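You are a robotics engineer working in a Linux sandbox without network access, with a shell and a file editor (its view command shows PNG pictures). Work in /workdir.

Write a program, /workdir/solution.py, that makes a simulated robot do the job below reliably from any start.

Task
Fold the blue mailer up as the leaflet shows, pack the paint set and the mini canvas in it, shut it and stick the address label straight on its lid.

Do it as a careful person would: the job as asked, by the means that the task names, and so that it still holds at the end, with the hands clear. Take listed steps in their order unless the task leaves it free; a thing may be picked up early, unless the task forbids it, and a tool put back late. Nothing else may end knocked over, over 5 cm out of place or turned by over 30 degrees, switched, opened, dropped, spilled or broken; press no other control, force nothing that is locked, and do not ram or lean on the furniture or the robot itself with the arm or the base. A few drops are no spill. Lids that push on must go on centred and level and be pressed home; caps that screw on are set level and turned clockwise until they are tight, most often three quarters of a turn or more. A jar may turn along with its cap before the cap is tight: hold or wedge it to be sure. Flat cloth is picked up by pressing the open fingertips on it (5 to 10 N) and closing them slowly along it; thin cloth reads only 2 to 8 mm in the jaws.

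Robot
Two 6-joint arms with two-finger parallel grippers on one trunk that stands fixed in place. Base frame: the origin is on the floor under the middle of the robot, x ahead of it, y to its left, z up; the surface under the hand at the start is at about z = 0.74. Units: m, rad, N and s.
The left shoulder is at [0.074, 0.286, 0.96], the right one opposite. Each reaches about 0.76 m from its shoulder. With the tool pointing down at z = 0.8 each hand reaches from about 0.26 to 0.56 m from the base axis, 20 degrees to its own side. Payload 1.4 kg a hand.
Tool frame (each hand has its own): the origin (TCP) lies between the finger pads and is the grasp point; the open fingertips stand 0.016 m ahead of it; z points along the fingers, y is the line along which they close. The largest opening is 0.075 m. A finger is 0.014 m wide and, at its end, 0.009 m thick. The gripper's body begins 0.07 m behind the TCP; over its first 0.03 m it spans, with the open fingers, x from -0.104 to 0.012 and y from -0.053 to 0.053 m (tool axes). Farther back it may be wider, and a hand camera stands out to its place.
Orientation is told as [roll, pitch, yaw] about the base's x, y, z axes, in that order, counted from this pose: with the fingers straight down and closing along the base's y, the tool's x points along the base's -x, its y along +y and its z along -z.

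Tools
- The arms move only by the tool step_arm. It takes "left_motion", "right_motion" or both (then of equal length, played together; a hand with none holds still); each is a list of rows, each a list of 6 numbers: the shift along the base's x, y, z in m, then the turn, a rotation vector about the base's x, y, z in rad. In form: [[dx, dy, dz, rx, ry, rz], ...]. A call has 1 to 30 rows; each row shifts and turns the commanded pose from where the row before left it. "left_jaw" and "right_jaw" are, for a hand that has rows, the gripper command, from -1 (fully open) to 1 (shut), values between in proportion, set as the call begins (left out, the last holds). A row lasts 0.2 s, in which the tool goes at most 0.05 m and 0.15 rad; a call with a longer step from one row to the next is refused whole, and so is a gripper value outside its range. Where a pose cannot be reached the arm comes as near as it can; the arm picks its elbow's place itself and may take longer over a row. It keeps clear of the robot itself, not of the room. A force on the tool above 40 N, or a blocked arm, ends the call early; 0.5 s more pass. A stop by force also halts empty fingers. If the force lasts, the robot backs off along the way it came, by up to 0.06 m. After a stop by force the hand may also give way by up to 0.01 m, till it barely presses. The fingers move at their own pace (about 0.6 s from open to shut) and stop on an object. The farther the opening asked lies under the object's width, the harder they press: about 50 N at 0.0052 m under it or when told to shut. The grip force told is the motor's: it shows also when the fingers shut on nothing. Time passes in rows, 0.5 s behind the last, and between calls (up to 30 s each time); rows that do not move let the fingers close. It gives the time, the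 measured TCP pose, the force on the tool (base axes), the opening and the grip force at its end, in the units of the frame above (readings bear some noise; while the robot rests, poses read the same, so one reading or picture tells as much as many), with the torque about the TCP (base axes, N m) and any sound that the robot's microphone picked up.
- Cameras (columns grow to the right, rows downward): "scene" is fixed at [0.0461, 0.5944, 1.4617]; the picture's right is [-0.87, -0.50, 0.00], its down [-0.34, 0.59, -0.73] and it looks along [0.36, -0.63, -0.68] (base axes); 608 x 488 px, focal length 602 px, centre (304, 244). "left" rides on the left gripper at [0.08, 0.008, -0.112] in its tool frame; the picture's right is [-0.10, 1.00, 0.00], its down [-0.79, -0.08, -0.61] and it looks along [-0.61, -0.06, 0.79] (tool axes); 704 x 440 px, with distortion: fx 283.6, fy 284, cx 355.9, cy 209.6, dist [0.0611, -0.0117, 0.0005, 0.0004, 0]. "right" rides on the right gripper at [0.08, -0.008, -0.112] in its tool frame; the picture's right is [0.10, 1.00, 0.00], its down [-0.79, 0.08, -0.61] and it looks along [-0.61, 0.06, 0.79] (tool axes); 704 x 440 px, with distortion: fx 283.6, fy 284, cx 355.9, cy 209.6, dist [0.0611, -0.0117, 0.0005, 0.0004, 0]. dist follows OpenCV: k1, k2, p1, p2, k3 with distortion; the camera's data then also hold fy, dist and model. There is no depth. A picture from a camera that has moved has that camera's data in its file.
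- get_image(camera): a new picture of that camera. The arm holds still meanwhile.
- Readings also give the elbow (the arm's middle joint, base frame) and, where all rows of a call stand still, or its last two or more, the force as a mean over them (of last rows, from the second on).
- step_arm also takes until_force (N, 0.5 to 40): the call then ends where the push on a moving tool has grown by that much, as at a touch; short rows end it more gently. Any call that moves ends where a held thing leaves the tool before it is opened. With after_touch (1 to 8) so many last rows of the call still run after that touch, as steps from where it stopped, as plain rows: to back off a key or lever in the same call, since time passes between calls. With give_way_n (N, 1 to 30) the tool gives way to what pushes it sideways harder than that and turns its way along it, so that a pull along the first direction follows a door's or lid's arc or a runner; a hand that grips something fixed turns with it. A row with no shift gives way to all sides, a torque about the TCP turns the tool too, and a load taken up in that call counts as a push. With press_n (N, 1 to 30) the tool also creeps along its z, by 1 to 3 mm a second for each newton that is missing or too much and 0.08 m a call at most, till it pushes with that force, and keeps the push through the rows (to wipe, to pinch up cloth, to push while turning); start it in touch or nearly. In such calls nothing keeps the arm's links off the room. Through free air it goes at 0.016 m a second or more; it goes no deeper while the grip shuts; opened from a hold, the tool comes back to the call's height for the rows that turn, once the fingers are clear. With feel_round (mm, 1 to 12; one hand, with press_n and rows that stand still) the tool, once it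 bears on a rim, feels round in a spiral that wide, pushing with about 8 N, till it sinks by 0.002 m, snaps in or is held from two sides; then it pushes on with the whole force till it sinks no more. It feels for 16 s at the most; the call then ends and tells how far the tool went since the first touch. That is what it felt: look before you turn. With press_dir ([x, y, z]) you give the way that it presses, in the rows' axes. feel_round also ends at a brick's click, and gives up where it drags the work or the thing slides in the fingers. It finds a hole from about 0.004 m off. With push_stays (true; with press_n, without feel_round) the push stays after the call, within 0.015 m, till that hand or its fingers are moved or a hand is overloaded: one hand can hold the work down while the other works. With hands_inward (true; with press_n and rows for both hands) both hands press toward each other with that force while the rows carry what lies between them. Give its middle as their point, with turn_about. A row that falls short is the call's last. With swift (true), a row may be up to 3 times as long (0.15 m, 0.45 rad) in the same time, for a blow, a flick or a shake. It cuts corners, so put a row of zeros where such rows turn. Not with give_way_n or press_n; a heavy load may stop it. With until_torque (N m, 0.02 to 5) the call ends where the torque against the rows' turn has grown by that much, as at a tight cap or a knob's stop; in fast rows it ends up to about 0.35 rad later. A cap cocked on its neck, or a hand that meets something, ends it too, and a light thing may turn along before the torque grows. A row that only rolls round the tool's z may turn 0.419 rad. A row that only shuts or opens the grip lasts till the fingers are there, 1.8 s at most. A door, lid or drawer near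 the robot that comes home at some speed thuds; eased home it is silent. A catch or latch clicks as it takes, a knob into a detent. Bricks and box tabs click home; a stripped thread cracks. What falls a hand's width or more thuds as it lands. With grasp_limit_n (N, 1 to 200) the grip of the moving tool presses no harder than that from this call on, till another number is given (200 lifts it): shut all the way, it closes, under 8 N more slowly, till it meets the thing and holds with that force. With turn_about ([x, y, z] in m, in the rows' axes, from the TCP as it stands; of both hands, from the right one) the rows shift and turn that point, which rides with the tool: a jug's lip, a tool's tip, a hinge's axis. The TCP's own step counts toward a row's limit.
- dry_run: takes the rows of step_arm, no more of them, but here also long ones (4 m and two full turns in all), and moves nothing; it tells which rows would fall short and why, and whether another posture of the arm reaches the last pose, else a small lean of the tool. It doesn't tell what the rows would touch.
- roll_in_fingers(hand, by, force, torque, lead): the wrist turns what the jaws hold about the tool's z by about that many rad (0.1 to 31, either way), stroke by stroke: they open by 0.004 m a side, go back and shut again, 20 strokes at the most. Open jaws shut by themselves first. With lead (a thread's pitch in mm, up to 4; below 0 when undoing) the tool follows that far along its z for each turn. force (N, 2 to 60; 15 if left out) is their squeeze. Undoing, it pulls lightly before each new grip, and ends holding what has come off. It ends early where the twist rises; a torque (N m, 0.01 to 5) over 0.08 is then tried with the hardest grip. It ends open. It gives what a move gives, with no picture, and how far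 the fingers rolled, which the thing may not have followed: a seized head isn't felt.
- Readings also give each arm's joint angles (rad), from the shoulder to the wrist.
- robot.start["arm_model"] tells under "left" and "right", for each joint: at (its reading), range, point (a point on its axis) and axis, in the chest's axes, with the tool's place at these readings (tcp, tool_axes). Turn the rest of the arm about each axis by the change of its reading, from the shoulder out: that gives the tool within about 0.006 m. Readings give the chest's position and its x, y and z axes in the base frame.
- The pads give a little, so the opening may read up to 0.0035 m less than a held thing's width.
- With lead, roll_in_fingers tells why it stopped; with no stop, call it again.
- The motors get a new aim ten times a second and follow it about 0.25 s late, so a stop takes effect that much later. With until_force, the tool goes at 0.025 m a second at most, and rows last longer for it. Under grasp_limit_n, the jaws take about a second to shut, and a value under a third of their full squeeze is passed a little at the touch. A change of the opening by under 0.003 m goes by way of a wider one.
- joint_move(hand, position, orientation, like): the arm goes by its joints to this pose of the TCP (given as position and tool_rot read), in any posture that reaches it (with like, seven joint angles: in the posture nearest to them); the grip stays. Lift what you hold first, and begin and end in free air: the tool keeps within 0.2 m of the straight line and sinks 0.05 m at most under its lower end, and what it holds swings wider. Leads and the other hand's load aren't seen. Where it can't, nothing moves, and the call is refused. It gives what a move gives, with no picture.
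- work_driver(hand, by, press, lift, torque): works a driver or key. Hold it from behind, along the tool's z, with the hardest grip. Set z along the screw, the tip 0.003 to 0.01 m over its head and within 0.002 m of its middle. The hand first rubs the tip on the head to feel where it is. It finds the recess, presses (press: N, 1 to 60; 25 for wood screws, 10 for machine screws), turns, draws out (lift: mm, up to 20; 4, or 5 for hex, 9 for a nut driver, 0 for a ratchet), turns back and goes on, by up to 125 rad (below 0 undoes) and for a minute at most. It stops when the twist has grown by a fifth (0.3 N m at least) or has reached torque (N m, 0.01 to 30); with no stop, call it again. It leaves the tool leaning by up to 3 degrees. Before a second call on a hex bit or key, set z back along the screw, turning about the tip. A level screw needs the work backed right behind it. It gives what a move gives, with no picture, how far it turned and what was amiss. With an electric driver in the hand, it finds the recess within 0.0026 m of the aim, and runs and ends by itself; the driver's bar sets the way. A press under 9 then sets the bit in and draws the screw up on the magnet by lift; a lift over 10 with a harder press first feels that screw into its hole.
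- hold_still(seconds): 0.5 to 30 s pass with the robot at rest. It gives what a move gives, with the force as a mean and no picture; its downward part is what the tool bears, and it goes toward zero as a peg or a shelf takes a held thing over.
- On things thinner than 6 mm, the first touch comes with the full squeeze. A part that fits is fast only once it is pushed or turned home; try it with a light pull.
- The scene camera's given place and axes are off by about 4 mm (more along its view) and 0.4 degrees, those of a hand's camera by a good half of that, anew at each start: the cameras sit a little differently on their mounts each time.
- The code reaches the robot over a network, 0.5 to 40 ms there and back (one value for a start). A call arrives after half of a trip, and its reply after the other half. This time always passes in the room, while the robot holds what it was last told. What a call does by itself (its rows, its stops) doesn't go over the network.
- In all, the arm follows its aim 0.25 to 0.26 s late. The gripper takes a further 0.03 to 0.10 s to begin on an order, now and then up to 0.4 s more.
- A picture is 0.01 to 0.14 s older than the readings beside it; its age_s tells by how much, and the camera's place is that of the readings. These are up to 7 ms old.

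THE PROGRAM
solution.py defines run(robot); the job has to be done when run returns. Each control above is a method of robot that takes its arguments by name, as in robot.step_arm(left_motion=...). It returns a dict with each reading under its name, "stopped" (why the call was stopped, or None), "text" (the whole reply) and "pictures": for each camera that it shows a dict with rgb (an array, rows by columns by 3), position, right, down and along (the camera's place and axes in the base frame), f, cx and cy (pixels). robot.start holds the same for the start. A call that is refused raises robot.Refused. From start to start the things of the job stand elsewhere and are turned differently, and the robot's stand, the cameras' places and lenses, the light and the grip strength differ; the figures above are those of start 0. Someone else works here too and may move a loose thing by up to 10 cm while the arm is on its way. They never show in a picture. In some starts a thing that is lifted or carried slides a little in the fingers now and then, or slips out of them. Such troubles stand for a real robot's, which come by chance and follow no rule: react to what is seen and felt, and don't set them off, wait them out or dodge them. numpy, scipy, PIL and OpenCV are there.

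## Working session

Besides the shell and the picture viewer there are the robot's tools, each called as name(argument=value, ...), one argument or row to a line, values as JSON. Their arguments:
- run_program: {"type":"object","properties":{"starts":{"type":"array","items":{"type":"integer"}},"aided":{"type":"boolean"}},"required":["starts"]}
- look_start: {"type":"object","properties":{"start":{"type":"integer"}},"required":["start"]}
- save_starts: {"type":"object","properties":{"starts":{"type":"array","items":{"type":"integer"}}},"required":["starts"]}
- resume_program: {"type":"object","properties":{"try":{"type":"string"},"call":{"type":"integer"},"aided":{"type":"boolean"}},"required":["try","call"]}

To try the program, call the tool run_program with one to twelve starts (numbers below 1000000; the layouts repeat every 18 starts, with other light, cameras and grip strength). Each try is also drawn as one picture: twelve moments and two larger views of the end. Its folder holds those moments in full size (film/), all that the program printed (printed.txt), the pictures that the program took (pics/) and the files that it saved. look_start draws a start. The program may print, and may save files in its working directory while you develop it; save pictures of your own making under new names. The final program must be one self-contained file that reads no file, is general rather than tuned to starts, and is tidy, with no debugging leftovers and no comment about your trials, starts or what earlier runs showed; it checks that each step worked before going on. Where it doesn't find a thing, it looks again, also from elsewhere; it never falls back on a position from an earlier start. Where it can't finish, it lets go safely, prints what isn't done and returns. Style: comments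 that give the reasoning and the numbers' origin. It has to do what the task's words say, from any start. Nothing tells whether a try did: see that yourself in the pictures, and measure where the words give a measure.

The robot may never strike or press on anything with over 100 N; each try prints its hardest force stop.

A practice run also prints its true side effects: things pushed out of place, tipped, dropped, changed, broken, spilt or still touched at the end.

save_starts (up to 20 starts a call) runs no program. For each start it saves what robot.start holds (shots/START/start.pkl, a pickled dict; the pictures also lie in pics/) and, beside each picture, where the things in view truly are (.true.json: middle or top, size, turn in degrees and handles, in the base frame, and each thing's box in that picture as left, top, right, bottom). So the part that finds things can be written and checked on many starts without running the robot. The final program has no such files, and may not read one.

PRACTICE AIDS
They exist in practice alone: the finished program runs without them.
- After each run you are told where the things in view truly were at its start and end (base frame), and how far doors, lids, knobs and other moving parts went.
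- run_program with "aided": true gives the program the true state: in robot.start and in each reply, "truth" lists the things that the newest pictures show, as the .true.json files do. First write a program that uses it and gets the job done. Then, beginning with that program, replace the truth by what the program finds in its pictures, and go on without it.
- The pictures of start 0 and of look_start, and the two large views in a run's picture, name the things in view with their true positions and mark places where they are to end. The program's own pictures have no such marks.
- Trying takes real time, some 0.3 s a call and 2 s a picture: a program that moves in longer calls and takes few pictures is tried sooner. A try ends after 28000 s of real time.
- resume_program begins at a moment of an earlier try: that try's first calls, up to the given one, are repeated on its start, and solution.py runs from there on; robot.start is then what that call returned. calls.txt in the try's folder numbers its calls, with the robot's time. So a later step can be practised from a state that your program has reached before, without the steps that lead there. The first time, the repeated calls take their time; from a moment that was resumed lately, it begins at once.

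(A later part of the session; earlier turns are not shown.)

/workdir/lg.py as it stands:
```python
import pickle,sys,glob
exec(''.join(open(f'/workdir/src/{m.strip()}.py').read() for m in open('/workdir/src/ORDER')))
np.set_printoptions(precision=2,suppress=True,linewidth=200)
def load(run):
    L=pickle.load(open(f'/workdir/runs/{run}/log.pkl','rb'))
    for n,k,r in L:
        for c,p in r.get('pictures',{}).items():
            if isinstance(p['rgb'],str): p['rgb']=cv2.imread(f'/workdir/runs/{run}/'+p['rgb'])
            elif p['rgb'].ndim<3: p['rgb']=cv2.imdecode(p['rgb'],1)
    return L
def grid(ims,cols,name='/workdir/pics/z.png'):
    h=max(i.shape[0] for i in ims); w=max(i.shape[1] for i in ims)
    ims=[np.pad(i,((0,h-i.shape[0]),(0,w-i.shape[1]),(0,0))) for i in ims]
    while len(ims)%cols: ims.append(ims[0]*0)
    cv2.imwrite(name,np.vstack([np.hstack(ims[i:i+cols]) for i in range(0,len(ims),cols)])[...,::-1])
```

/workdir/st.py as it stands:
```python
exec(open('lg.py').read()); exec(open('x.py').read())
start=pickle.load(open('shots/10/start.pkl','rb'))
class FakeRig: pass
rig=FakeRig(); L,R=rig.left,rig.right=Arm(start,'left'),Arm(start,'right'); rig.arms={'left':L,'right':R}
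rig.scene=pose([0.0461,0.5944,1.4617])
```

```bash
cd /workdir; cat src/arm.py; cat src/mailer.py; cat src/hand.py; cat util.py; cat t7.py; cat t11.py; cat t16.py
```

```text
class Trouble(Exception):
    """A step that didn't work."""


class Arm:
    """One arm: its readings, its command, and the calibration that turns readings into true poses."""
    # Calibration: joint offsets, sag per N m of weight, shift and tilt of the shoulder, camera mount.
    SPREAD = np.r_[np.radians([2, 2, 2, 3, 2, 2]), np.radians([0.001, 0.06, 0.1, 0.25, 0.25, 0.5]),
                   0.015, 0.008, 0.008, np.radians([0.3, 0.7]), [0.002] * 3, np.radians([0.25] * 3)]
    USUAL = np.r_[np.zeros(6), np.radians([0, 0.02, 0.03, 0.45, 0.4, 0.5]), np.zeros(11)]
    STIFFNESS = np.array([150, 250, 120, 20, 10, 12.0])   # N m a radian, from pressing on the table

    def __init__(self, start, hand):
        self.hand = hand
        self.side = 1 if hand == "left" else -1
        self.kin = Kinematics(start, hand)
        self.fix = self.USUAL.copy()
        self.command = read_pose(start, hand)
        self.read(start)
        self.mount = inv(self.reading) @ Camera(start["pictures"][hand]).T
        self.aim = self.now()
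        self.load = np.zeros((0, 4))   # balls round what the hand carries, in tool axes
        self.retreat = None            # while it holds the mailer down: the way back
        self.usual_weight = self.weight(self.kin.posture(pose([0.38, 0.1 * self.side, 0.78], DOWN)))[1]

    def read(self, reply):
        self.reading = read_pose(reply, self.hand)
        self.q = np.array(reply[self.hand + "_joint angles"])[Kinematics.JOINTS]
        self.opening = reply[self.hand + "_opening"]
        self.squeeze = reply[self.hand + "_gripper_force"]
        self.force = np.array(reply.get(self.hand + "_mean force", reply[self.hand + "_ft_force"]))

    def weight(self, q):
        """The tool's pose by the readings and the torque of the arm's own weight at each joint."""
        T, p, a = self.kin.forward(q)
        # Rough masses: their scale is absorbed by the fitted sag.
        masses = np.array([0, 1.4, 1.0, 0.45, 0.4, 0.7])
        centres = np.array([p[0], (p[1] + p[2]) / 2, (p[2] + p[3]) / 2, p[4], p[5], apply(T, [-0.04, 0, -0.09])])
        beyond = np.cumsum(masses[::-1])[::-1]
        moment = np.cumsum((masses[:, None] * centres)[::-1], 0)[::-1] - beyond[:, None] * p
        return T, 9.81 * (moment[:, 0] * a[:, 1] - moment[:, 1] * a[:, 0])

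    def correction(self, q, fix=None, weight=None):
        """The true tool pose is this times the pose that is read at q."""
        fix = self.fix if fix is None else fix
        T, torque = self.weight(q) if weight is None else weight
        bent = self.kin.forward(q + fix[:6] + fix[6:12] * torque)[0]
        shoulder = self.kin.points[0]
        tilt = rot([fix[15], fix[16], 0])
        return pose(shoulder - tilt @ shoulder + fix[12:15], tilt) @ bent @ inv(T)

    def lens(self, fix=None):
        fix = self.fix if fix is None else fix
        return self.mount @ pose(fix[17:20], rot(fix[20:23]))

    def now(self):
        return self.correction(self.q) @ self.reading

    def solve(self, target):
        """The command and the joint angles that give a true pose."""
        q = self.kin.posture(target)
        q = self.q if np.isnan(q).any() else q
        for _ in range(3):
            command = inv(self.correction(q)) @ target
            found = self.kin.posture(command)
            q = q if np.isnan(found).any() else found
        return command, found

    def commanded(self, poses):
        """About the commands for some true poses near each other. It is by these that the robot keeps its arms apart."""
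        q = self.kin.posture(poses[len(poses) // 2])
        return inv(self.correction(self.q if np.isnan(q).any() else q)) @ poses

    def loaded(self, T, force, at=None, torque=0):
        """Where to aim so that the hand stands at T while it pushes at a point (its tips) and twists so hard."""
        q = self.solve(T)[1]
        if np.isnan(q).any():
            return T
        free, J = self.kin.jacobian(q)
        wrench = np.r_[force, cross((tip_of(T) if at is None else at) - T[:3, 3], force) + torque]
        bent = self.kin.forward(q + J.T @ wrench / self.STIFFNESS)[0]
        return pose(T[:3, 3] + bent[:3, 3] - free[:3, 3], bent[:3, :3] @ free[:3, :3].T @ T[:3, :3])

    def reach(self, T):
        """How far true poses are from the joints' ends, at 0.1 m for a radian; the sag is taken as in a usual pose."""
        offset = self.fix[:6] + self.fix[6:12] * self.usual_weight
        return 0.1 * self.kin.margin(self.kin.posture(pose(-self.fix[12:15]) @ T) - offset)

    def room(self, T, hand=SHUT_HAND):
        return np.minimum(self.reach(T), trunk_gap(self.kin.shape(T, hand)))


class Rig:
    """Both arms, moved along lists of true poses."""

    def __init__(self, robot):
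        self.robot = robot
        self.arms = {h: Arm(robot.start, h) for h in HANDS}
        self.left, self.right = self.arms["left"], self.arms["right"]
        self.reply, self.clicks = robot.start, 0
        self.scene = Camera(robot.start["pictures"]["scene"]).T

    def take(self, reply):
        self.reply = reply
        self.clicks += "click" in reply["text"]
        for arm in self.arms.values():
            arm.read(reply)
        return reply

    def play(self, paths, jaws=None, again=1, **options):
        """Each path is a list of true poses, one a row.

        The jolt of jaws that close under load can pass for an overload; the rows are taken up again so many times.
        """
        count = max(len(p) for p in paths.values())
        paths = {arm: list(path) + [path[-1]] * (count - len(path)) for arm, path in paths.items()}
        commands = {arm: [] for arm in paths}
        for arm, path in paths.items():
            for target in path:
                command, found = arm.solve(target)
                if arm.kin.margin(found) < -0.04:
                    raise Trouble(f"the {arm.hand} hand can't reach {np.round(target[:3, 3], 3)}")
                commands[arm].append(command)
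        first = 0
        while first < count:
            last = min(first + 24, count)
            ahead = {arm: commands[arm][first:last] for arm in paths}
            # After a stop the first step may be a long one.
            lead = math.ceil(max(rows_between(arm.command, ahead[arm][0], 1) for arm in paths) / 1.05)
            arguments = {arm.hand + "_jaw": jaw(w) for arm, w in (jaws or {}).items()}
            for arm in paths:
                poses = [between(arm.command, ahead[arm][0], k / lead) for k in range(lead)] or [arm.command]
                poses += ahead[arm]
                arguments[arm.hand + "_motion"] = [
                    np.r_[B[:3, 3] - A[:3, 3], rotvec(B[:3, :3] @ A[:3, :3].T)].tolist() for A, B in zip(poses, poses[1:])]
            try:
                reply = self.take(self.robot.step_arm(**arguments, **options))
            except self.robot.Refused as refusal:
                raise Trouble(str(refusal)) from None
            for arm in paths:
                arm.command, arm.aim = commands[arm][last - 1], paths[arm][last - 1]
            stop = reply["stopped"]
            if stop:
                pushes = self.after_stop(paths)
                if "left the tool" not in stop:
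                    debug('  stop', again, stop[:75])
                    again -= 1
                    if again < 0 or max(np.linalg.norm(arm.force) for arm in paths) > 15:
                        raise Trouble(stop)
                if pushes:
                    self.play(pushes)
                last = first + max(0, int(re.search(r"row (\d+)", stop)[1]) - max(lead, 1))
            elif "out of reach" in reply["text"]:
                for arm in paths:
                    self.anchor(arm)
                raise Trouble(next(line for line in reply["text"].splitlines() if "out of reach" in line))
            first = last

    def move(self, goals, speed=0.2, jaws=None, **options):
        """Straight through each hand's list of poses; both hands keep in step."""
        goals = {a: g if isinstance(g, list) else [g] for a, g in goals.items()}
        paths = {arm: [] for arm in goals}
        last = {arm: arm.aim for arm in goals}
        for k in range(max(len(g) for g in goals.values())):
            ends = {arm: g[min(k, len(g) - 1)] for arm, g in goals.items()}
            count = max(1, math.ceil(max(rows_between(last[arm], ends[arm], speed) for arm in goals)))
            for arm in goals:
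                paths[arm] += [between(last[arm], ends[arm], (i + 1) / count) for i in range(count)]
            last = ends
        self.play(paths, jaws, **options)

    def grip(self, widths, **options):
        self.play({arm: [arm.aim] * 3 for arm in widths}, widths, **options)

    def wait(self, seconds):
        parts = math.ceil(seconds / 30)
        for _ in range(parts):
            if self.take(self.robot.hold_still(seconds=seconds / parts))["stopped"] and (pushes := self.after_stop(())):
                self.play(pushes)

    def after_stop(self, moving):
        """A stop drops the commands of both hands. Gives the rows with which a holding hand takes its push up again."""
        pushes = {arm: [arm.aim] * 2 for arm in self.arms.values() if arm.retreat and arm not in moving}
        for arm in self.arms.values():
            self.anchor(arm)
        return pushes

    def anchor(self, arm):
        """Makes the command known again by sending the arm to where it is."""
        arm.command, arm.aim = arm.reading, arm.now()
        angles = Rotation.from_matrix(arm.command[:3, :3] @ DOWN).as_euler("xyz")
        with contextlib.suppress(self.robot.Refused):
            self.take(self.robot.joint_move(hand=arm.hand, position=arm.command[:3, 3].tolist(),
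                                            orientation=angles.tolist(), like=np.insert(arm.q, 2, 0).tolist()))

    def settle(self, arm):
        """In free air the hand follows its command; if it hasn't, the robot has cut the command short unannounced."""
        if np.linalg.norm(arm.reading[:3, 3] - arm.command[:3, 3]) > 0.008:
            debug('settle', (arm.reading - arm.command)[:3, 3] * 1000)
            aim = arm.aim
            self.anchor(arm)
            self.move({arm: aim}, speed=0.1)

    def insist(self, arm, T):
        """Under load the soft joints leave the fingertips short of T, so the aim is moved on by what is missing."""
        for _ in range(2):
            missing = tip_of(T) - tip_of(arm.now())
            if np.linalg.norm(missing) > 0.002:
                self.move({arm: shifted(arm.aim, np.clip(missing, -0.008, 0.008))}, speed=0.05)

    def look(self, name):
        """A picture with the calibrated pose of its camera."""
        camera = Camera(self.robot.get_image(camera=name)["pictures"][name])
        if name in self.arms:
            arm = self.arms[name]
            camera.arm, camera.q, camera.reading = arm, arm.q, arm.reading
            camera.T = arm.now() @ arm.lens()
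        else:
            camera.T = self.scene
        for arm in self.arms.values():
            parts = [placed(arm.now(), part) for part in hand_parts(arm.opening)]
            for part in parts[:3] if arm is camera.arm else parts + [arm.kin.shape(arm.now(), SHUT_HAND)[-6:]]:
                camera.hide(part)
        return camera


def jaw(width):
    return float(np.clip(1 - 2 * width / 0.075, -1, 1))


def rows_between(A, B, speed):
    """Rows from A to B; a row lasts 0.2 s and may hold 0.05 m and 0.15 rad."""
    shift = np.linalg.norm(B[:3, 3] - A[:3, 3])
    turn = np.linalg.norm(rotvec(B[:3, :3] @ A[:3, :3].T))
    return max(shift / min(0.2 * speed, 0.045), turn / min(0.135, 2 * speed))


def make_panels():
    """name: (parent, a point on the crease, the way from the crease into the panel, outline), on the flat blank (m).

    The sizes were measured on pictures of the blank. A name's second part is the side: 1 right, -1 left.
    """
    tuck = [(73.6, 203), (73.7, 235), (71, 243), (66.3, 249.3), (59.6, 253.5), (52, 255.3)]
    front = [(85, -49), (85, -108.2), (10, -108.2), (7, -101)]
    table = {"floor": (None, (0, 0), (0, 1), box_corners(-88.4, 88.4, -49, 49)),
             "front": ("floor", (0, -49), (0, -1), [(-u, v) for u, v in front] + [(0, -98)] + front[::-1]),
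             "back": ("floor", (0, 49), (0, 1), box_corners(-85, 85, 49, 108.2)),
             "lid": ("back", (0, 108.2), (0, 1), box_corners(-78.5, 78.5, 108.2, 203)),
             "tuck": ("lid", (0, 203), (0, 1), tuck + [(-u, v) for u, v in tuck[::-1]])}
    ear = [(85, 52), (128, 52), (131, 55), (131, 89.8), (105.6, 104.4), (85, 105.6)]
    wing = [(77, 109.5), (90, 113.2), (103, 121.2), (116, 134.3), (128, 150), (128, 177.4), (77, 196)]
    for s in (1, -1):
        sides = {"front ear": ("front", 85, [(u, -v) for u, v in ear[::-1]]),
                 "back ear": ("back", 85, ear),
                 "wing": ("lid", 77, wing),
                 "outer": ("floor", 88.4, box_corners(88.4, 147.3, -50.3, 50.3)),
                 "top": (("outer", s), 147.3, box_corners(147.3, 154.1, -46, 46)),
                 "inner": (("top", s), 154.1, [(154.1, -46), (212, -43), (212, 43), (154.1, 46)])}
        for name, (parent, crease, outline) in sides.items():
            table[name, s] = (parent, (s * crease, 0), (s, 0), [(s * u, v) for u, v in outline[::s]])
    return {name: (parent, np.array([*at, 500 * CARD]) / 1000, np.array([*way, 0.0]), np.array(outline) / 1000)
            for name, (parent, at, way, outline) in table.items()}


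def hull_sides(outline):
    corners = outline[ConvexHull(outline).vertices]
    along = np.roll(corners, -1, 0) - corners
    normals = np.c_[along[:, 1], -along[:, 0]] / np.linalg.norm(along, axis=1)[:, None]
    return normals, dot(normals, corners)


def along_outline(outline, step):
    points = [np.linspace(a, b, int(np.linalg.norm(b - a) / step) + 1, endpoint=False)
              for a, b in zip(outline, np.roll(outline, -1, 0))]
    return np.pad(np.vstack(points), ((0, 0), (0, 1)), constant_values=CARD / 2)


HEIGHT = 62   # mm, of the side walls
PANELS = make_panels()
SIDES = {name: hull_sides(panel[3]) for name, panel in PANELS.items()}
EDGES = {name: along_outline(panel[3], 0.025) for name, panel in PANELS.items()}


class Mailer:
    """Where the floor lies and how far each crease is folded (degrees; 0 flat, 90 as in the shut box)."""

    def __init__(self, T, angles=None):
        self.T = T
        self.angles = {name: 0.0 for name in PANELS} | (angles or {})
        self.frames = {"floor": T}

    def folded(self, angles):
        return Mailer(self.T, self.angles | angles)

    def moved(self, T):
        return Mailer(on_table(*T[:2, 3], yaw_of(T)), self.angles)

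    def own(self):
        """The same in its own frame."""
        return Mailer(np.eye(4), self.angles)

    def frame(self, name):
        """The pose that takes a panel's points from the flat blank to where they are now."""
        if name not in self.frames:
            parent, at, way, _ = PANELS[name]
            self.frames[name] = self.frame(parent) @ turn_about(at, cross(way, EZ), math.radians(self.angles[name]))
        return self.frames[name]

    def slope(self, name):
        """A panel's angle with those of the parallel creases before it."""
        parent, _, way, _ = PANELS[name]
        return self.angles[name] + (self.slope(parent) if parent != "floor" and way @ PANELS[parent][2] > 0 else 0)

    def locked(self, side):
        return self.slope(("inner", side)) > 263

    def at(self, name, u, v, w=1.5):
        """A point given in mm on the flat blank; w is 0 on the outer face and 3 on the inner."""
        return apply(self.frame(name), np.array([u, v, w]) / 1000)

    def way(self, name, u, v, w):
        return self.frame(name)[:3, :3] @ unit([u, v, w])

    def crease(self, name, along=0):
        """A frame on a panel's crease, fixed to its parent: x outward, y along the crease, z to the inner face."""
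        parent, at, way, outline = PANELS[name]
        side = cross(EZ, way)
        return self.frame(parent) @ pose(at + along / 1000 * np.abs(side), np.c_[way, side, EZ])

    def gap(self, balls, skip=()):
        """The distance between some balls and the panels; a little short off their corners."""
        gaps = []
        for name in PANELS:
            if name not in skip:
                p = apply(inv(self.frame(name)), balls[..., :3])
                normals, offsets = SIDES[name]
                beside = np.maximum((p[..., :2] @ normals.T - offsets).max(-1), 0)
                gaps.append((np.hypot(beside, p[..., 2] - CARD / 2) - CARD / 2 - balls[..., 3]).min(-1))
        return np.min(gaps, 0)

    def rims(self):
        """Points along the edges of all panels, as balls."""
        points = np.vstack([apply(self.frame(name), EDGES[name]) for name in PANELS])
        return np.c_[points, np.zeros(len(points))]

    def touching(self, name, u, v, axes, face=-1, level=False):
        """The tool pose with the shut fingers at (u, v) and just on a panel's outer (-1) or inner (1) face."""
        F = self.frame(name)
        T = with_tip(self.at(name, u, v, 1.5 + 1.5 * face), axes)
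        p = apply(inv(F) @ T, FINGER_EDGES)
        outline = PANELS[name][3]
        over = ((p[:, :2] >= outline.min(0)) & (p[:, :2] <= outline.max(0))).all(1)
        depth = (CARD / 2 - face * (p[over, 2] - CARD / 2)).max()
        away = F[:3, 2] * [1, 1, not level]
        return shifted(T, face * depth * away / (away @ away))

    def grasping(self, name, u, v, flip, tilt=0):
        """The tool pose with the jaws across a panel, coming over its free edge, tilted in the panel's plane."""
        F = self.frame(name)[:3, :3]
        return tool(self.at(name, u, v), -F @ rot(math.radians(tilt) * EZ) @ PANELS[name][2], flip * F[:, 2])

    def leaning(self, toward, lean, facing):
        """Tool axes: the fingers' flat side faces one way, then the wrist leans toward another (degrees from u)."""
        axis = rot(math.radians(toward) * EZ) @ EY
        return self.T[:3, :3] @ rot(math.radians(lean) * axis) @ rot(math.radians(facing - 180) * EZ) @ DOWN


def crease_moment(length, angle, most=0):
    """What a crease pushes back with (N m) at this angle, when it has been folded that far or to most before."""
    # Measured: the card keeps 0.565 of every degree beyond 13, and springs with 3 N m a radian and metre.
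    return 3.0 * length * math.radians(angle - 0.565 * max(0, max(angle, most) - 13))


TIP = 0.0135   # from the TCP to where the fingertips touch


def tool(tip, along, across):
    """The tool pose that has its fingertips at tip, points along one direction and closes across another."""
    z = unit(along)
    y = unit(across - z * (np.asarray(across, float) @ z))
    return pose(np.asarray(tip, float) - TIP * z, np.c_[np.cross(y, z), y, z])


def tip_of(T):
    return apply(T, [0, 0, TIP])


def with_tip(tip, axes):
    return pose(np.asarray(tip, float) - TIP * axes[:, 2], axes)


def hand_parts(opening):
    """Balls (x, y, z, radius) that cover each finger, the gripper's body, the wrist and the camera; tool axes."""
    # A finger is a triangle, flat on the tool's +x side and sloping away on the other: x, z and its thickness.
    edge = [(0.005, TIP - 0.002, 0.004), (-0.004, TIP - 0.002, 0.004), (-0.053, -0.039, 0.016),
            (-0.083, -0.048, 0.02), (-0.083, -0.06, 0.02), (0.005, -0.06, 0.02)]
    rim = np.vstack([np.linspace(a, b, n, endpoint=False)
                     for a, b, n in zip(edge, edge[1:] + edge[:1], (1, 7, 2, 1, 4, 7))])
    rim = np.vstack([rim, [(-0.01, -0.012, 0.009), (-0.012, -0.034, 0.014), (-0.028, -0.034, 0.014)]])
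    fingers = [[(x, side * (opening / 2 + 0.002 + out * thick), z, 0.002) for x, z, thick in rim for out in (0, 1)]
               for side in (-1, 1)]
    body = [(*p, 0.007) for p in itertools.product(np.linspace(-0.086, 0, 5), np.linspace(-0.045, 0.045, 6),
                                                   (-0.068, -0.09))]
    wrist = [(-0.046, 0, z, 0.03) for z in (-0.115, -0.14, -0.165)]
    stalk = [(x, 0, -0.128, 0.007) for x in np.arange(-0.01, 0.08, 0.015)]
    return [np.array(part) for part in fingers + [body, wrist, stalk + [(0.088, 0, -0.121, 0.017)]]]


def hand_shape(opening):
    return np.vstack(hand_parts(opening))


SHUT_HAND = hand_shape(0.0)
AJAR_HAND = hand_shape(0.03)
OPEN_HAND = hand_shape(0.075)


def outermost(hand, count):
    """Some of the balls, far apart: enough to keep a hand off large things."""
    picked = [len(hand) - 1]
    while len(picked) < count:
        picked.append(cdist(hand[:, :3], hand[picked, :3]).min(1).argmax())
    return picked


OUTERMOST = outermost(OPEN_HAND, 40)


def upper(hand, beyond):
    """The hand without its fingertips."""
    return hand[hand[:, 2] < TIP - beyond]


def placed(T, balls):
    """Balls carried to one pose or to many."""
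    centres = balls[:, :3] @ np.swapaxes(T[..., :3, :3], -1, -2) + T[..., None, :3, 3]
    return np.concatenate([centres, np.broadcast_to(balls[:, 3:], centres.shape[:-1] + (1,))], -1)


def box_distance(points, T, half):
    """Distance of each point from a box; below 0 inside."""
    d = np.abs(apply(inv(T), points)) - half
    return np.linalg.norm(np.maximum(d, 0), axis=-1) + np.minimum(d.max(-1), 0)


def gap_between(a, b):
    return (cdist(a[:, :3], b[:, :3]) - a[:, 3:] - b[:, 3]).min()


def trunk_distance(points):
    """From the shelf that the arms stand on and from their shoulders, less the margin that the robot keeps."""
    shelf = box_distance(points, pose([0.0, 0.0, 0.826]), np.array([0.166, 0.43, 0.034]))
    x, y, z = np.moveaxis(points, -1, 0)
    return np.minimum(shelf, np.sqrt((x - 0.06) ** 2 + (np.abs(y) - 0.3) ** 2 + (z - np.clip(z, 0.86, 1.0)) ** 2) - 0.07)


def trunk_gap(balls):
    return (trunk_distance(balls[..., :3]) - balls[..., 3]).min(-1)


# The four long edges of the shut fingers, up to 0.04 m from their tips.
FINGER_EDGES = np.array([(x, side * (0.0072 + 0.19 * d), TIP - d) for d in np.arange(0, 0.04, 0.001)
                         for x in (0.0055, -0.007 - 0.9 * max(0, d - 0.002)) for side in (-1, 1)])
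def sub(f,a,b,n=1):
    s=open(f).read(); assert a in s,(f,a); open(f,'w').write(s.replace(a,b) if n==0 else s.replace(a,b,n))
def cut(f,a,b,new=''):
    s=open(f).read(); i=s.index(a); j=s.index(b,i) if b else len(s); open(f,'w').write(s[:i]+new+s[j:])
exec(open('sv.py').read()); import os
def bench_for(run):
    f=f'/tmp/room_{run}.pkl'
    if not os.path.exists(f) and not os.path.exists(f'runs/{run}/survey.pkl'):
        e=pickle.load(open(f'runs/{run}/marks.pkl','rb'))['a']['extra']; pickle.dump((e['B'],e['heights'].astype(float),e['table'],e['things']),open(f,'wb'))
    if not os.path.exists(f):
        blank,views,truth=survey(run)
        for c in views:
            if c.hand:
                for part in hand_parts(0.075)[:3]: c.hide(placed(c.T@inv(rig.arms[c.hand].lens()),part))
        things=loose_things()
        for t in things: t.find(views)
        room=Room.mapped(views,blank,[t.box() for t in things]); pickle.dump((blank,room.heights,room.table,[t.T for t in things]),open(f,'wb'))
    blank,h,tb,Ts=pickle.load(open(f,'rb')); b=Bench(rig); b.mailer=Mailer(blank); b.room=Room(h,tb)
    for t,T in zip(b.things,Ts): t.T=T
    b.room.set_things([t.box() for t in b.things])
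    def slide(arm,way,st): print(' slide',arm.hand[0],way.how[0],len(st),end=''); b.mailer=b.mailer.moved(st[-1])
    b.slide=slide; b.look=lambda *a,**k:None; b.park=lambda *a:None
    return b
def fake(f): return lambda s,b,*a: setattr(b,'mailer',f(s,b.mailer)) or print(' <'+s.name.split(' ',2)[-1]+'>',end='')
Crease.run=fake(lambda s,m: m.folded({s.flap:95 if s.goal else s.enough+7}|({("front ear",1):-35,("front ear",-1):-35} if s.flap=='front' else {}) if s.end==s.flap else {s.flap:42,s.end:44}))
BackWall.run=fake(lambda s,m: m.folded({"back": 90, "lid": -56, "tuck": 30,("back ear",1):-45,("back ear",-1):-45})); Ear.run=fake(lambda s,m: m.folded({s.ear:86}))
RollOver.run=fake(lambda s,m: setattr(s,'clicks',1) or with_side(m,s.side,90,270).folded({('front ear',s.side):90,('back ear',s.side):90,'front':90,'back':90}))
BendTuck.run=fake(lambda s,m: m.folded({'tuck':80,'lid':-58})); Shut.run=fake(lambda s,m: m.folded({'tuck':90,'lid':90}))
def pk(s,b,arm,way,*a): s.thing.packed=True; b.note_things(); print(' <',s.name,arm.hand,way.how,'>',end='')
Pack.run=pk
def lb(s,b,arm,way,holder,hold): s.label.packed=True; s.label.stuck.T=b.mailer.T@s.place; print(' <label',arm.hand,way.how,hold.how,round(math.degrees(yaw_of(s.place))),'>',end='')
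StickLabel.run=lb; SmoothLabel.run=fake(lambda s,m:setattr(s,'pressed',1) or m)
def carry(b,thing,arm,flip,tilt,goal): print(' aside',thing.name,thing.T[:2,3],goal[:2,3],arm.hand,tilt,end=''); thing.T=goal; b.note_things()
Bench.carry=carry
def debug(*a):
    if a[0]=='station' and os.environ.get('V'): print(a[1:],end='')
if __name__=='__main__':
  for run in sys.argv[1:]:
    b=bench_for(run); t=time.time(); print('\n',run,end='')
    try:
        while b.make_room(0.03): pass
        for steps in stages(b): b.do(steps)
    except Trouble as e: print(' !!',e)
    print(' time',round(time.time()-t),flush=True)
import resource; print('MB',resource.getrusage(0).ru_maxrss//1024)
exec(open('t7.py').read().split("if __name__")[0])
def state(run,mk):
    m=pickle.load(open(f'runs/{run}/marks.pkl','rb'))[mk]; e=m['extra']; b=bench_for(run)
    for h in HANDS: b.rig.arms[h].fix=m['arms'][h]['fix']
    b.mailer=Mailer(e['B'],e['angles'])
    for t,T,p in zip(b.things,e['things'],e['packed']): t.T=T; t.packed=p
    b.note_things(); return b
if __name__=='__main__':
    b=state('084_start64','h'); c=b.goods[1]; print(c.T[:2,3],np.degrees(yaw_of(c.T)),{(a.hand,t):round(g,3) for (a,t),(g,_) in b.grasps_on(c).items()})
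    G=c.T@c.grasp(1,0); print([b.rig.right.reach(np.array([c.T@c.grasp(f,t) for f in (1,-1)])) for t in (0,-24,24,-36,36)])
    H=np.clip(b.room.heights*1000,0,255).astype(np.uint8); H=np.dstack([H*4,H,b.room.table*60]).astype(np.uint8)
    for t in b.things:
        p=((apply(t.T,np.pad(t.outline,((0,0),(0,1))))[:,:2]-Room.CORNER[:2])/Room.CELL)[:,::-1]; cv2.polylines(H,[p.round().astype(np.int32)],True,(255,255,255))
    sc=load('084_start64'); P=[p['rgb'] for n,k,r in sc[1:] for c,p in r.get('pictures',{}).items() if c=='scene']
    grid([cv2.resize(H[::-1,::-1],None,fx=3,fy=3,interpolation=0),P[-1]],2)
exec(open("t11.py").read().rsplit("if __name"+"__",1)[0])
def last(run,i=-1):
    M=pickle.load(open(f'runs/{run}/marks.pkl','rb')); b=state(run,list(M)[-1]); k=pickle.load(open(f'runs/{run}/looks.pkl','rb'))[1:][i]; b.mailer=Mailer(*k['after']); return b
def diag(b,step):
    t=time.time(); c=Choice(step,b); R=Routes(b); ok=np.flatnonzero(np.isfinite(R.cost)); S=R.stations[np.random.default_rng(0).permutation(ok)[:1500]]; c.weigh(S)
    top=np.argsort(-c.value)[:150]; v=np.array([c.best(k)[0] for k in top])
    print(step.name,'ways',len(c.ways),'holds',[len(d) for d in c.duties],'stations',len(ok),'space %.0f work %.0f'%(c.space.max()*1e3,c.work.max()*1e3),'hold',[round(h.max()*1e3) for h in c.holding],'value>T',(c.value>TIGHT).sum(),'best',np.sort(v)[::-1][np.minimum([0,5,20],len(v)-1)]*1e3,'hg',max([g.max() for g in c.hand_gaps.values()],default=0).round(3) if c.hand_gaps else '','t',round(time.time()-t))
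    return c,S,top,v
if __name__=='__main__':
    for run,steps in (('085_start71',[Ear('front',1),Ear('front',-1)]),('085_start72',[Ear('front',1),Ear('front',-1)]),('085_start73',[Ear('back',1),Ear('back',-1)]),('085_start65',0),('085_start67',0)):
        b=last(run); m=b.mailer; print(run,m.T[:2,3],{k:round(v) for k,v in m.angles.items() if v})
        for s in steps or [Shut([]),Shut([StickLabel(b,0),StickLabel(b,180)])]:
            if not s.done(m,0): diag(b,s)
```

```bash
cd /workdir; export OMP_NUM_THREADS=1 OPENBLAS_NUM_THREADS=1; cat t20.py; cat t22.py; cat t23.py; python3 t22.py $(ls runs | grep -E '^08[456]'); ./l 086_start79 | grep -n -B3 -A12 'ear in' | head -90
```

```text
exec(open('st.py').read())
m=Mailer(np.eye(4),{'front':90,('top',1):50,('inner',1):38,('front ear',1):-38,('front ear',-1):86})
e=Ear('front',1)
for flip in (1,-1):
  for e.OUT,e.UP in ((35,31),(30,34),(35,37),(39,31),(39,35)):
    row=[]
    for tilt in (-28,-21,-14,-7,0,8,18):
        P=np.array([e.pinching(m,a,flip,tilt) for a in np.linspace(-38,146,30)]); B=placed(P,SHUT_HAND)
        g=lambda names:round(1000*m.gap(B,[k for k in PANELS if k not in names]).min())
        row.append(f"{tilt}:{g([('inner',1)])}/{g(['front'])}/{g([('front ear',-1)])}")
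    print(flip,e.OUT,e.UP,'  '.join(row))
import pickle,sys
for run in sys.argv[1:]:
    L=pickle.load(open(f'runs/{run}/log.pkl','rb')); last=None; o=[]
    for n,k,r in L[-110:]:
        T={t['name']:t.get('now') for t in r.get('truth',[])}
        v=(T.get('blue mailer lid'),T.get('blue mailer front wall'))
        if v[0] and v[0]>70 and v[0]!=last: o.append(f"{round(r['t'])}:{v[0]}/{v[1]}"); last=v[0]
    print(run,*o)
exec(open("t16.py").read().rsplit("if __name"+"__",1)[0])
def show(b):
    H=np.clip(b.room.heights*1000,0,255).astype(np.uint8); H=np.dstack([np.minimum(H,63)*4,H,b.room.table*60]).astype(np.uint8); H=cv2.resize(H,None,fx=4,fy=4,interpolation=0)
    px=lambda P:((P[:,:2]-Room.CORNER[:2])/Room.CELL*4+2)[:,::-1].round().astype(np.int32)
    for t in b.things: cv2.polylines(H,[px(apply(t.T,np.pad(t.outline,((0,0),(0,1)))))],True,(255,255,255))
    for k in PANELS: cv2.polylines(H,[px(apply(b.mailer.frame(k),np.pad(PANELS[k][3],((0,0),(0,1)))))],True,(0,255,255))
    return H[::-1,::-1]
if __name__=='__main__':
  b=state('086_start81','z'); m=b.mailer
  for s in stages(b)[0]:
    c=Choice(s,b); print(s.flap,'space',c.space*1000,'work',c.work.max()*1000)
    for w in c.ways:
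        T=m.T@w.poses
        for a in b.arms: print('   ',a.hand,w.how,round(w.cost*1000),(a.reach(T)*1000).round(),(b.room.gap(a.kin.shape(T,w.shape[OUTERMOST]),a.hand)*1000).round()) if (a.reach(T)>-0.03).all() else 0
  grid([show(b),cv2.imread('runs/086_start81/film/'+sorted(os.listdir('runs/086_start81/film'))[-3])[...,::-1]],2)
084_start54
084_start55
084_start56
084_start57
084_start58
084_start59 1006:79.2/91.3 1007:77.8/91.3 1008:74.2/91.3 1009:86.2/91.3 1010:86.5/91.3 1025:87.1/91.3 1044:76.8/91.3 1044:81.9/91.3 1046:82.1/91.3 1047:76.4/91.3 1048:86.6/91.3 1049:86.9/91.3 1064:87.3/91.3 1090:76.4/91.3 1091:83.2/91.3 1092:82.7/91.3 1094:79.2/91.3 1095:86.8/91.3 1096:87.0/91.3 1111:87.3/91.3 1138:74.9/91.3 1139:83.5/91.3 1140:81.7/91.3 1141:78.1/91.3 1142:86.8/91.3 1143:87.1/91.3 1159:87.4/91.3
084_start60 1174:77.6/91.3 1175:79.0/91.3 1176:74.9/91.3 1177:86.2/91.3 1178:86.5/91.3 1194:87.1/91.3 1212:76.6/91.3 1213:82.2/91.3 1214:82.3/91.3 1215:76.5/91.3 1216:86.6/91.3 1217:86.8/91.3 1233:87.2/91.3 1252:79.0/91.3 1253:86.0/91.3 1254:82.6/91.3 1255:76.4/91.3 1256:86.7/91.3 1257:86.9/91.3 1273:87.3/91.3 1297:80.1/91.3 1298:85.8/91.3 1300:80.3/91.3 1300:76.0/91.3 1302:86.8/91.3 1302:87.0/91.3 1318:87.2/91.3
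084_start61
084_start62
084_start64 1069:77.3/91.3 1070:77.9/91.3 1071:73.0/91.3 1072:86.1/91.3 1073:86.4/91.3 1088:87.0/91.3 1108:72.9/91.3 1108:81.1/91.3 1110:80.4/91.3 1111:76.0/91.3 1112:86.6/91.3 1113:86.8/91.3 1128:87.2/91.3 1147:74.6/91.3 1148:82.8/91.3 1149:81.8/91.3 1150:76.6/91.3 1151:86.8/91.3 1152:87.0/91.3 1167:87.3/91.3 1191:76.6/91.3 1192:83.4/91.3 1193:80.1/91.3 1194:75.3/91.3 1195:86.9/91.3 1196:87.1/91.3 1211:87.4/91.3 1230:77.0/91.3 1231:83.9/91.3 1233:81.8/91.3 1234:77.0/91.3 1235:86.9/91.3 1236:87.2/91.3 1251:87.4/91.3
085_start65
085_start66
085_start67
085_start68
085_start69
085_start70
085_start71
085_start72
085_start73
085_start74 1085:71.7/87.6 1086:75.2/87.6 1087:91.5/87.6 1105:89.8/87.6 1128:89.7/87.6 1131:89.6/87.6 1134:91.5/87.6 1135:91.8/87.6 1140:90.3/87.6 1161:91.7/87.6 1166:90.3/87.6
086_start75 1260:75.6/82.7 1261:77.0/82.7 1262:91.6/82.7 1280:83.0/82.7 1353:82.9/82.7 1354:82.8/82.7 1355:86.5/82.7 1357:88.2/82.7 1359:88.6/82.7 1360:88.7/82.7 1361:86.5/82.7 1377:85.1/82.7 1383:89.5/82.7 1384:86.4/82.7 1390:91.5/82.7 1395:86.1/82.7
086_start76 1224:78.1/83.8 1225:79.4/83.8 1226:91.5/83.8 1246:91.4/83.8 1291:89.3/83.8 1294:91.5/83.8 1294:91.6/83.8 1297:91.5/83.8 1324:91.6/83.8 1329:91.7/83.8
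086_start77 1117:74.7/83.2 1118:76.5/83.2 1119:91.6/83.2 1135:91.5/83.2 1136:82.7/83.2 1138:82.5/83.2
086_start78
086_start79
086_start80 1130:72.4/87.1 1131:75.1/87.1 1132:91.5/87.1 1151:91.4/87.1 1195:91.2/87.1 1198:91.5/87.1
086_start81
086_start82 1050:72.7/85.1 1051:75.0/85.1 1052:91.5/85.1 1070:88.7/85.1 1071:88.6/85.1 1113:88.0/85.1 1114:87.6/85.1 1115:91.5/85.1 1121:88.7/85.1 1132:88.9/85.1 1138:88.8/85.1 1144:91.5/85.1 1148:88.7/85.1
71- slide right ('wing', 1) 12
72- look 0 0.35 [ 0.37 -0.02] -141 ?inner+ | rlw=92 
73- look 1 0.33 [ 0.37 -0.02] -141 wing+=90 | 
74:-- turn a front ear in left (-38.306, 0.022, -1, 0) ((('outer', 1), 116, 25), (50, 14), 90)
75- look 0 0.26 [ 0.38 -0.02] -143 frontE-=86 | fw=89 lfe=86 liw=37 lwt=50 
76-station [ 0.38 -0.08] -98 [21.89] 32.657
77- slide right ('inner', 1) 7
78- look 0 0.39 [ 0.38 -0.08] -98 | 
79:-- turn a front ear in right (1.323, 0.080, 1, 8) ((('outer', -1), -116, -25), (230, 26), 135)
80- look 0 0.57 [ 0.4 -0.07] -87 front=57 tuck=59 frontE+=76 outer+=47 top+=25 inner+=23 ?frontE+,outer+,top+,inner+ ERR inner+:121/94 outer+:31/47 | fw=53 liw=34 rfe=83 riw=56 row=31 rwt=34 
81- look 1 0.40 [ 0.41 -0.07] -86 front=54 frontE+=81 outer+=27 | 
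82-== mark c 552
83- t 751 cpu 58
84-station [0.32 0.13] 162 [10.98] 47.706
85- slide left ('inner', -1) 16
86- look 0 0.37 [0.32 0.13] 163 | liw=36 lwt=52 
87--- fold the back wall right (-25, 1, 20) (('floor', 45, -18), (-90.0, 4.0), 0)
88- back 171 170.927 167.499 [-25.3 10.7 81.8] [ 0. -3. 24.] bw=163 lbe=-79 l=-96 rbe=-79 tf=1
89- look 0 0.38 [0.31 0.14] 163 back=88 lid=-49 tuck=20 backE+=-45 backE-=-41 | bw=91 lbe=-45 l=-52 rbe=-45 tf=20 
90-== mark d 585
91- t 827 cpu 66
92-== mark z 585
93- t 827 cpu 70
94:Stopped because there is no room to turn a back ear in. Not done: turn a back ear in, roll a side wall over, bend the tuck flap, pack the paint set, pack the canvas, shut the lid, stick the label on, press the label down.
```

```bash
cd /workdir; ls runs | tail -40 | tr '\n' ' '; ls runs/086_start76; ./l 086_start76 | sed -n '/shut the lid/,$p' | cut -c1-220; ./l 086_start77 | sed -n '/shut the lid/,$p' | cut -c1-220
```

```text
083_start36 083_start38 083_start39 083_start40 083_start41 083_start42 083_start43 083_start44 083_start46 083_start47 083_start49 083_start52 084_start54 084_start55 084_start56 084_start57 084_start58 084_start59 084_start60 084_start61 084_start62 084_start64 085_start65 085_start66 085_start67 085_start68 085_start69 085_start70 085_start71 085_start72 085_start73 085_start74 086_start75 086_start76 086_start77 086_start78 086_start79 086_start80 086_start81 086_start82 calls.txt
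film
film.png
log.pkl
looks.pkl
marks.pkl
out.txt
p100.png
p11.png
p111.png
p112.png
p125.png
p126.png
p13.png
p137.png
p138.png
p146.png
p147.png
p15.png
p159.png
p160.png
p17.png
p173.png
p174.png
p182.png
p183.png
p19.png
p192.png
p193.png
p201.png
p202.png
p21.png
p217.png
p218.png
p23.png
p235.png
p236.png
p25.png
p254.png
p255.png
p256.png
p257.png
p259.png
p260.png
p27.png
p270.png
p271.png
p279.png
p280.png
p288.png
p289.png
p29.png
p3.png
p300.png
p301.png
p31.png
p312.png
p313.png
p321.png
p322.png
p33.png
p333.png
p334.png
p348.png
p349.png
p35.png
p359.png
p360.png
p368.png
p369.png
p37.png
p381.png
p382.png
p396.png
p397.png
p4.png
p40.png
p405.png
p406.png
p42.png
p421.png
p422.png
p430.png
p431.png
p439.png
p44.png
p440.png
p454.png
p455.png
p46.png
p463.png
p464.png
p48.png
p488.png
p489.png
p491.png
p492.png
p499.png
p5.png
p50.png
p500.png
p502.png
p503.png
p516.png
p517.png
p52.png
p525.png
p526.png
p539.png
p54.png
p540.png
p543.png
p544.png
p552.png
p553.png
p56.png
p565.png
p566.png
p568.png
p569.png
p58.png
p60.png
p602.png
p603.png
p606.png
p607.png
p610.png
p611.png
p619.png
p62.png
p620.png
p627.png
p628.png
p64.png
p640.png
p641.png
p66.png
p672.png
p673.png
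p675.png
p676.png
p68.png
p684.png
p685.png
p699.png
p7.png
p70.png
p700.png
p703.png
p704.png
p713.png
p714.png
p715.png
p716.png
p719.png
p720.png
p730.png
p731.png
p732.png
p733.png
p735.png
p736.png
p738.png
p739.png
p747.png
p748.png
p778.png
p779.png
p782.png
p783.png
p785.png
p786.png
p789.png
p790.png
p803.png
p804.png
p805.png
p806.png
p81.png
p814.png
p815.png
p816.png
p817.png
p82.png
p9.png
p90.png
p91.png
p99.png
pics
printed.txt
solution.py
-- shut the lid right (-25, 1, -15) ((1, 25), (0, 28), 135)
 over [85.1, 55.3, 74.7, 88.1, 95.2, 87.9] [ -5. 107.] [0. 1. 3.] 75 0 [-0. -1.] 
 insist [85.1, 54.7, 74.6, 88.1, 95.2, 87.9] [ 3. 102.] [-1. -1. 4.] 75 0 [-0. -1.] 
 tuck 136 None 50 [-0.36 -0.31 -1.2 ] [85.1, 48.9, 79.4, 88.1, 95.2, 87.9] [ 5. 104.] [-1. 1. -0.] 50 1 [-0. -1.] 
 tuck 137 98 42 [ 0.63 -1.02 -0.16] [85.1, 52.7, 93.7, 88.1, 95.2, 87.9] [ 3. 104.] [ 2. -3. 3.] 43 0 [-0. -1.] 
 tuck 138 118 34 [-2.77 1.04 0.57] [85.1, 54.5, 108.7, 88.2, 95.2, 87.9] [ 5. 104.] [-6. -0. -0.] 34 1 [-3. 4.] 
 tuck 148 118 34 [-1.49 1.26 0.02] [85.1, 62.4, 108.2, 88.3, 95.2, 87.9] [-2. 95.] [-5. 2. 2.] 34 1 [-3. 4.] 
 tuck 158 116 35 [-0.82 1.8 1.18] [85.1, 69.5, 107.9, 88.5, 95.2, 88.0] [-7. 87.] [-8. 4. 2.] 35 2 [-4. 5.] 
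 open [85.1, 78.1, 97.1, 88.7, 95.1, 83.8] [-4. 77.] [ 8. -2. 2.] 47 1 [-4. 5.] 
 open [85.1, 79.4, 96.4, 88.7, 95.1, 83.8] [-5. 75.] [-4. 5. 2.] 75 0 [-4. 5.] 
 home 4 [85.1, 91.5, 87.9, 88.7, 95.1, 83.8] [-4. 61.] [ 3. -2. 16.] 75 0 [-4. 5.] 
 home 10 [85.1, 91.5, 87.9, 88.7, 95.1, 83.8] [-2. 58.] [-1. -1. 26.] 75 0 [-4. 5.] 
 free [91.3, 91.5, 87.9, 88.7, 95.1, 83.8] [-12. 109.] [ 1. -1. -3.] 75 0 [-3. 6.] 
 look 0 0.52 [0.4 0.03] 59 lid=88 tuck=90 ERR frontE-:89/81 backE+:89/81 | fw=84 l=91 tf=88 
 look 1 0.47 [0.4 0.03] 59 lid=88 tuck=90 ?backE- | bw=91 
 look 2 0.49 [0.4 0.03] 59 lid=90 tuck=88 ?frontE-,backE- ERR frontE-:89/81 | 
== mark j 786
 t 1257 cpu 146
-- stick the label on left (0, -1, 35) (None, ((180.0), 30), 90)
 quality label 0.684
 find label [248. 81. 0.] [-6. 1.] 0 0
 above [ 18. 6. 149.] 0.5 [ 19. -17. 136.] 179.9 38 0 
 laid [17. 24. 77.] 0.5 [19. -3. 72.] 0.9 21 0 
 pinned [19. 26. 72.] 0.9 [22. -1. 69.] 1.9 14 0 
 back [19. 58. 78.] 7.8 [22. 2. 61.] 1.9 5 0 
 free [ 19. 58. 129.] 7.8 [22. 2. 60.] 1.9 3 0 
 look 0 0.55 [0.4 0.03] 59 ERR frontE-:89/81 | 
 quality label 0.591
== mark k 806
 t 1299 cpu 151
-- press the label down left ((0, 0), 90)
 smooth [ 20. 1. 111.] 9.3 [21. 3. 60.] 1.5 3 0 
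 look 0 0.58 [0.4 0.03] 59 lid=89 ERR frontE-:89/80 | 
 quality label 0.656
The mailer is folded, packed, shut and labelled.
-- shut the lid right (-25, 1, -15) ((1, 25), (35, 28), 225)
 over [86.1, 53.1, 75.6, 94.4, 91.1, 87.6] [ -7. 104.] [-6. 0. 2.] 75 0 [ 2. -1.] 
 insist [86.1, 47.9, 75.6, 94.4, 91.1, 87.6] [ 4. 104.] [-4. -0. 2.] 75 0 [ 2. -1.] 
 tuck 136 None 50 [-1.26 0.18 -1.5 ] [86.1, 47.0, 80.3, 94.4, 91.1, 87.6] [ 5. 104.] [3. 0. 1.] 51 0 [ 2. -1.] 
 tuck 137 98 42 [-0.63 -1.25 -0.57] [86.1, 49.1, 97.0, 94.4, 91.1, 87.6] [ 3. 104.] [-3. -2. 2.] 43 1 [ 1. -1.] 
 tuck 138 118 34 [-0.51 0.1 -1.58] [86.1, 51.4, 124.2, 94.4, 91.1, 87.6] [ 3. 101.] [ 2. -3. 3.] 32 2 [ 2. -1.] 
 tuck 148 118 34 [-0.08 2.02 0.17] [86.1, 55.4, 128.3, 94.4, 91.1, 87.6] [-1. 95.] [-5. 2. 1.] 34 3 [ 2. -1.] 
 tuck 158 116 35 [0.28 1.17 0.31] [86.1, 63.6, 123.5, 94.4, 91.1, 87.6] [-6. 87.] [-0. 2. 3.] 39 4 [ 1. -1.] 
 open [86.1, 74.7, 98.1, 94.4, 91.1, 83.2] [-8. 78.] [6. 1. 2.] 47 1 [ 1. -1.] 
 open [86.1, 76.5, 97.5, 94.4, 91.1, 83.2] [-8. 76.] [-5. 4. 3.] 75 0 [ 1. -1.] 
 home 4 [86.1, 91.6, 87.9, 94.4, 91.1, 83.2] [-10. 60.] [ 2. -2. 18.] 75 0 [ 1. -1.] 
 home 10 [86.1, 91.6, 87.9, 94.4, 91.1, 83.2] [-10. 58.] [-1. -1. 26.] 75 0 [ 1. -1.] 
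 free [86.1, 82.7, 94.4, 94.3, 91.1, 83.2] [-14. 110.] [-1. -0. -3.] 75 0 [ 1. -1.] 
 look 0 0.49 [0.38 0.02] 48 lid=85 tuck=91 | fw=83 l=82 rlw=91 tf=94 
 look 1 0.53 [0.38 0.02] 48 lid=83 tuck=88 ?backE- | bw=91 
 look 2 0.48 [0.38 0.02] 48 lid=84 tuck=91 ERR front:83/92 | 
== mark j 737
 t 1149 cpu 142
== mark z 737
 t 1149 cpu 145
Stopped because there is no room to stick the label on. Not done: stick the label on, press the label down.
```

```bash
cd /workdir; export OMP_NUM_THREADS=1 OPENBLAS_NUM_THREADS=1; cat st.py sv.py | head -40; python3 t20.py; grep -h "ear in" runs/08[456]*/out.txt | grep -- '^--' | sed 's/np.float64//g; s/\(\.[0-9]\)[0-9]*/\1/g' | cut -c1-60 | awk '{print $4,$8,$9,$10,$11}' | sort | uniq -c | sort -rn | head -50
```

```text
exec(open('lg.py').read()); exec(open('x.py').read())
start=pickle.load(open('shots/10/start.pkl','rb'))
class FakeRig: pass
rig=FakeRig(); L,R=rig.left,rig.right=Arm(start,'left'),Arm(start,'right'); rig.arms={'left':L,'right':R}
rig.scene=pose([0.0461,0.5944,1.4617])
exec(open('st.py').read())
def survey(run):
    Lg=load(run); blank,Ts,fix,truth=pickle.load(open(f'runs/{run}/survey.pkl','rb'))
    views=[Camera(p) for n,k,r in Lg[1:] for c,p in r.get('pictures',{}).items()][:len(Ts)]
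    for c,(T,h) in zip(views,Ts): c.T=T; c.hand=h
    return blank,views,truth
1 35 31 -28:17/-3/63  -21:12/-3/82  -14:7/0/90  -7:2/2/78  0:-3/4/65  8:-3/7/51  18:-3/9/36
1 30 34 -28:23/-3/61  -21:18/-2/80  -14:13/-1/95  -7:8/1/83  0:2/2/70  8:-2/4/55  18:-3/6/39
1 35 37 -28:19/-1/67  -21:15/1/86  -14:11/2/95  -7:6/4/83  0:1/5/70  8:-3/7/55  18:-3/9/40
1 39 31 -28:14/-3/66  -21:9/-1/85  -14:4/2/88  -7:-1/4/76  0:-3/6/63  8:-3/9/50  18:-3/11/35
1 39 35 -28:15/-1/69  -21:11/2/87  -14:7/4/91  -7:3/6/79  0:-1/7/67  8:-3/9/52  18:-3/11/38
-1 35 31 -28:3/-5/65  -21:12/-3/76  -14:18/-3/85  -7:18/-3/96  0:23/-3/107  8:19/-3/107  18:12/-1/90
-1 30 34 -28:8/-3/62  -21:16/-3/73  -14:20/-3/82  -7:19/-3/93  0:28/-3/105  8:24/-3/110  18:17/-1/92
-1 35 37 -28:8/-3/67  -21:18/-3/78  -14:19/-3/87  -7:24/-3/98  0:24/-2/110  8:20/0/112  18:14/2/94
-1 39 31 -28:2/-5/69  -21:11/-3/80  -14:18/-3/88  -7:20/-3/99  0:20/-3/110  8:15/-2/107  18:9/1/90
-1 39 35 -28:5/-3/70  -21:14/-3/81  -14:18/-3/90  -7:20/-3/100  0:20/-3/112  8:15/-1/109  18:10/4/93
      5 back (-5.1, 0.0, -1, -7)
      3 back (-5.0, 0.0, 1, -7)
      2 back (-5.1, 0.0, 1, -7)
      2 back (-5.0, 0.0, -1, -7)
      2 back (-4.7, 0.0, -1, -7)
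      1 front (9.3, 0.0, -1, -14)
      1 front (6.7, 0.0, -1, 0)
      1 front (6.0, 0.0, -1, 0)
      1 front (5.8, 0.0, 1, 0)
      1 front (5.7, 0.0, 1, 8)
      1 front (3.8, 0.0, 1, 0)
      1 front (3.0, 0.0, 1, 18)
      1 front (15.0, 0.0, 1, 18)
      1 front (14.5, 0.0, 1, -7)
      1 front (14.3, 0.0, -1, -7)
      1 front (14.0, 0.0, -1, 18)
      1 front (12.8, 0.0, 1, 0)
      1 front (12.8, 0.0, -1, 0)
      1 front (12.6, 0.0, 1, -7)
      1 front (12.3, 0.0, 1, -7)
      1 front (12.0, 0.0, -1, 0)
      1 front (11.3, 0.0, 1, -7)
      1 front (11.3, 0.0, -1, 0)
      1 front (1.3, 0.0, 1, 8)
      1 front (0.7, 0.0, -1, -7)
      1 front (-6.6, 0.0, 1, 18)
      1 front (-42.8, 0.0, 1, 0)
      1 front (-42.7, 0.0, 1, 0)
      1 front (-42.2, 0.0, 1, -7)
      1 front (-42.2, 0.0, -1, -7)
      1 front (-40.7, 0.0, 1, -7)
      1 front (-40.3, 0.0, 1, 0)
      1 front (-40.1, 0.0, 1, 0)
      1 front (-38.5, 0.0, 1, 0)
      1 front (-38.3, 0.0, -1, 0)
      1 front (-37.1, 0.0, -1, 18)
      1 front (-36.2, 0.0, -1, -7)
      1 front (-35.8, 0.0, -1, -7)
      1 front (-35.6, 0.0, -1, 18)
      1 front (-35.0, 0.0, 1, 18)
      1 front (-35.0, 0.0, 1, 0)
      1 front (-34.8, 0.0, 1, -14)
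      1 front (-31.9, 0.0, 1, 18)
      1 front (-30.7, 0.0, 1, -14)
      1 front (-29.8, 0.0, -1, -7)
      1 front (-27.4, 0.0, -1, 18)
      1 front (-25.9, 0.0, 1, 18)
      1 front (-24.1, 0.0, -1, 18)
      1 front (-21.4, 0.0, 1, -14)
      1 front (-20.0, 0.0, 1, 18)
```

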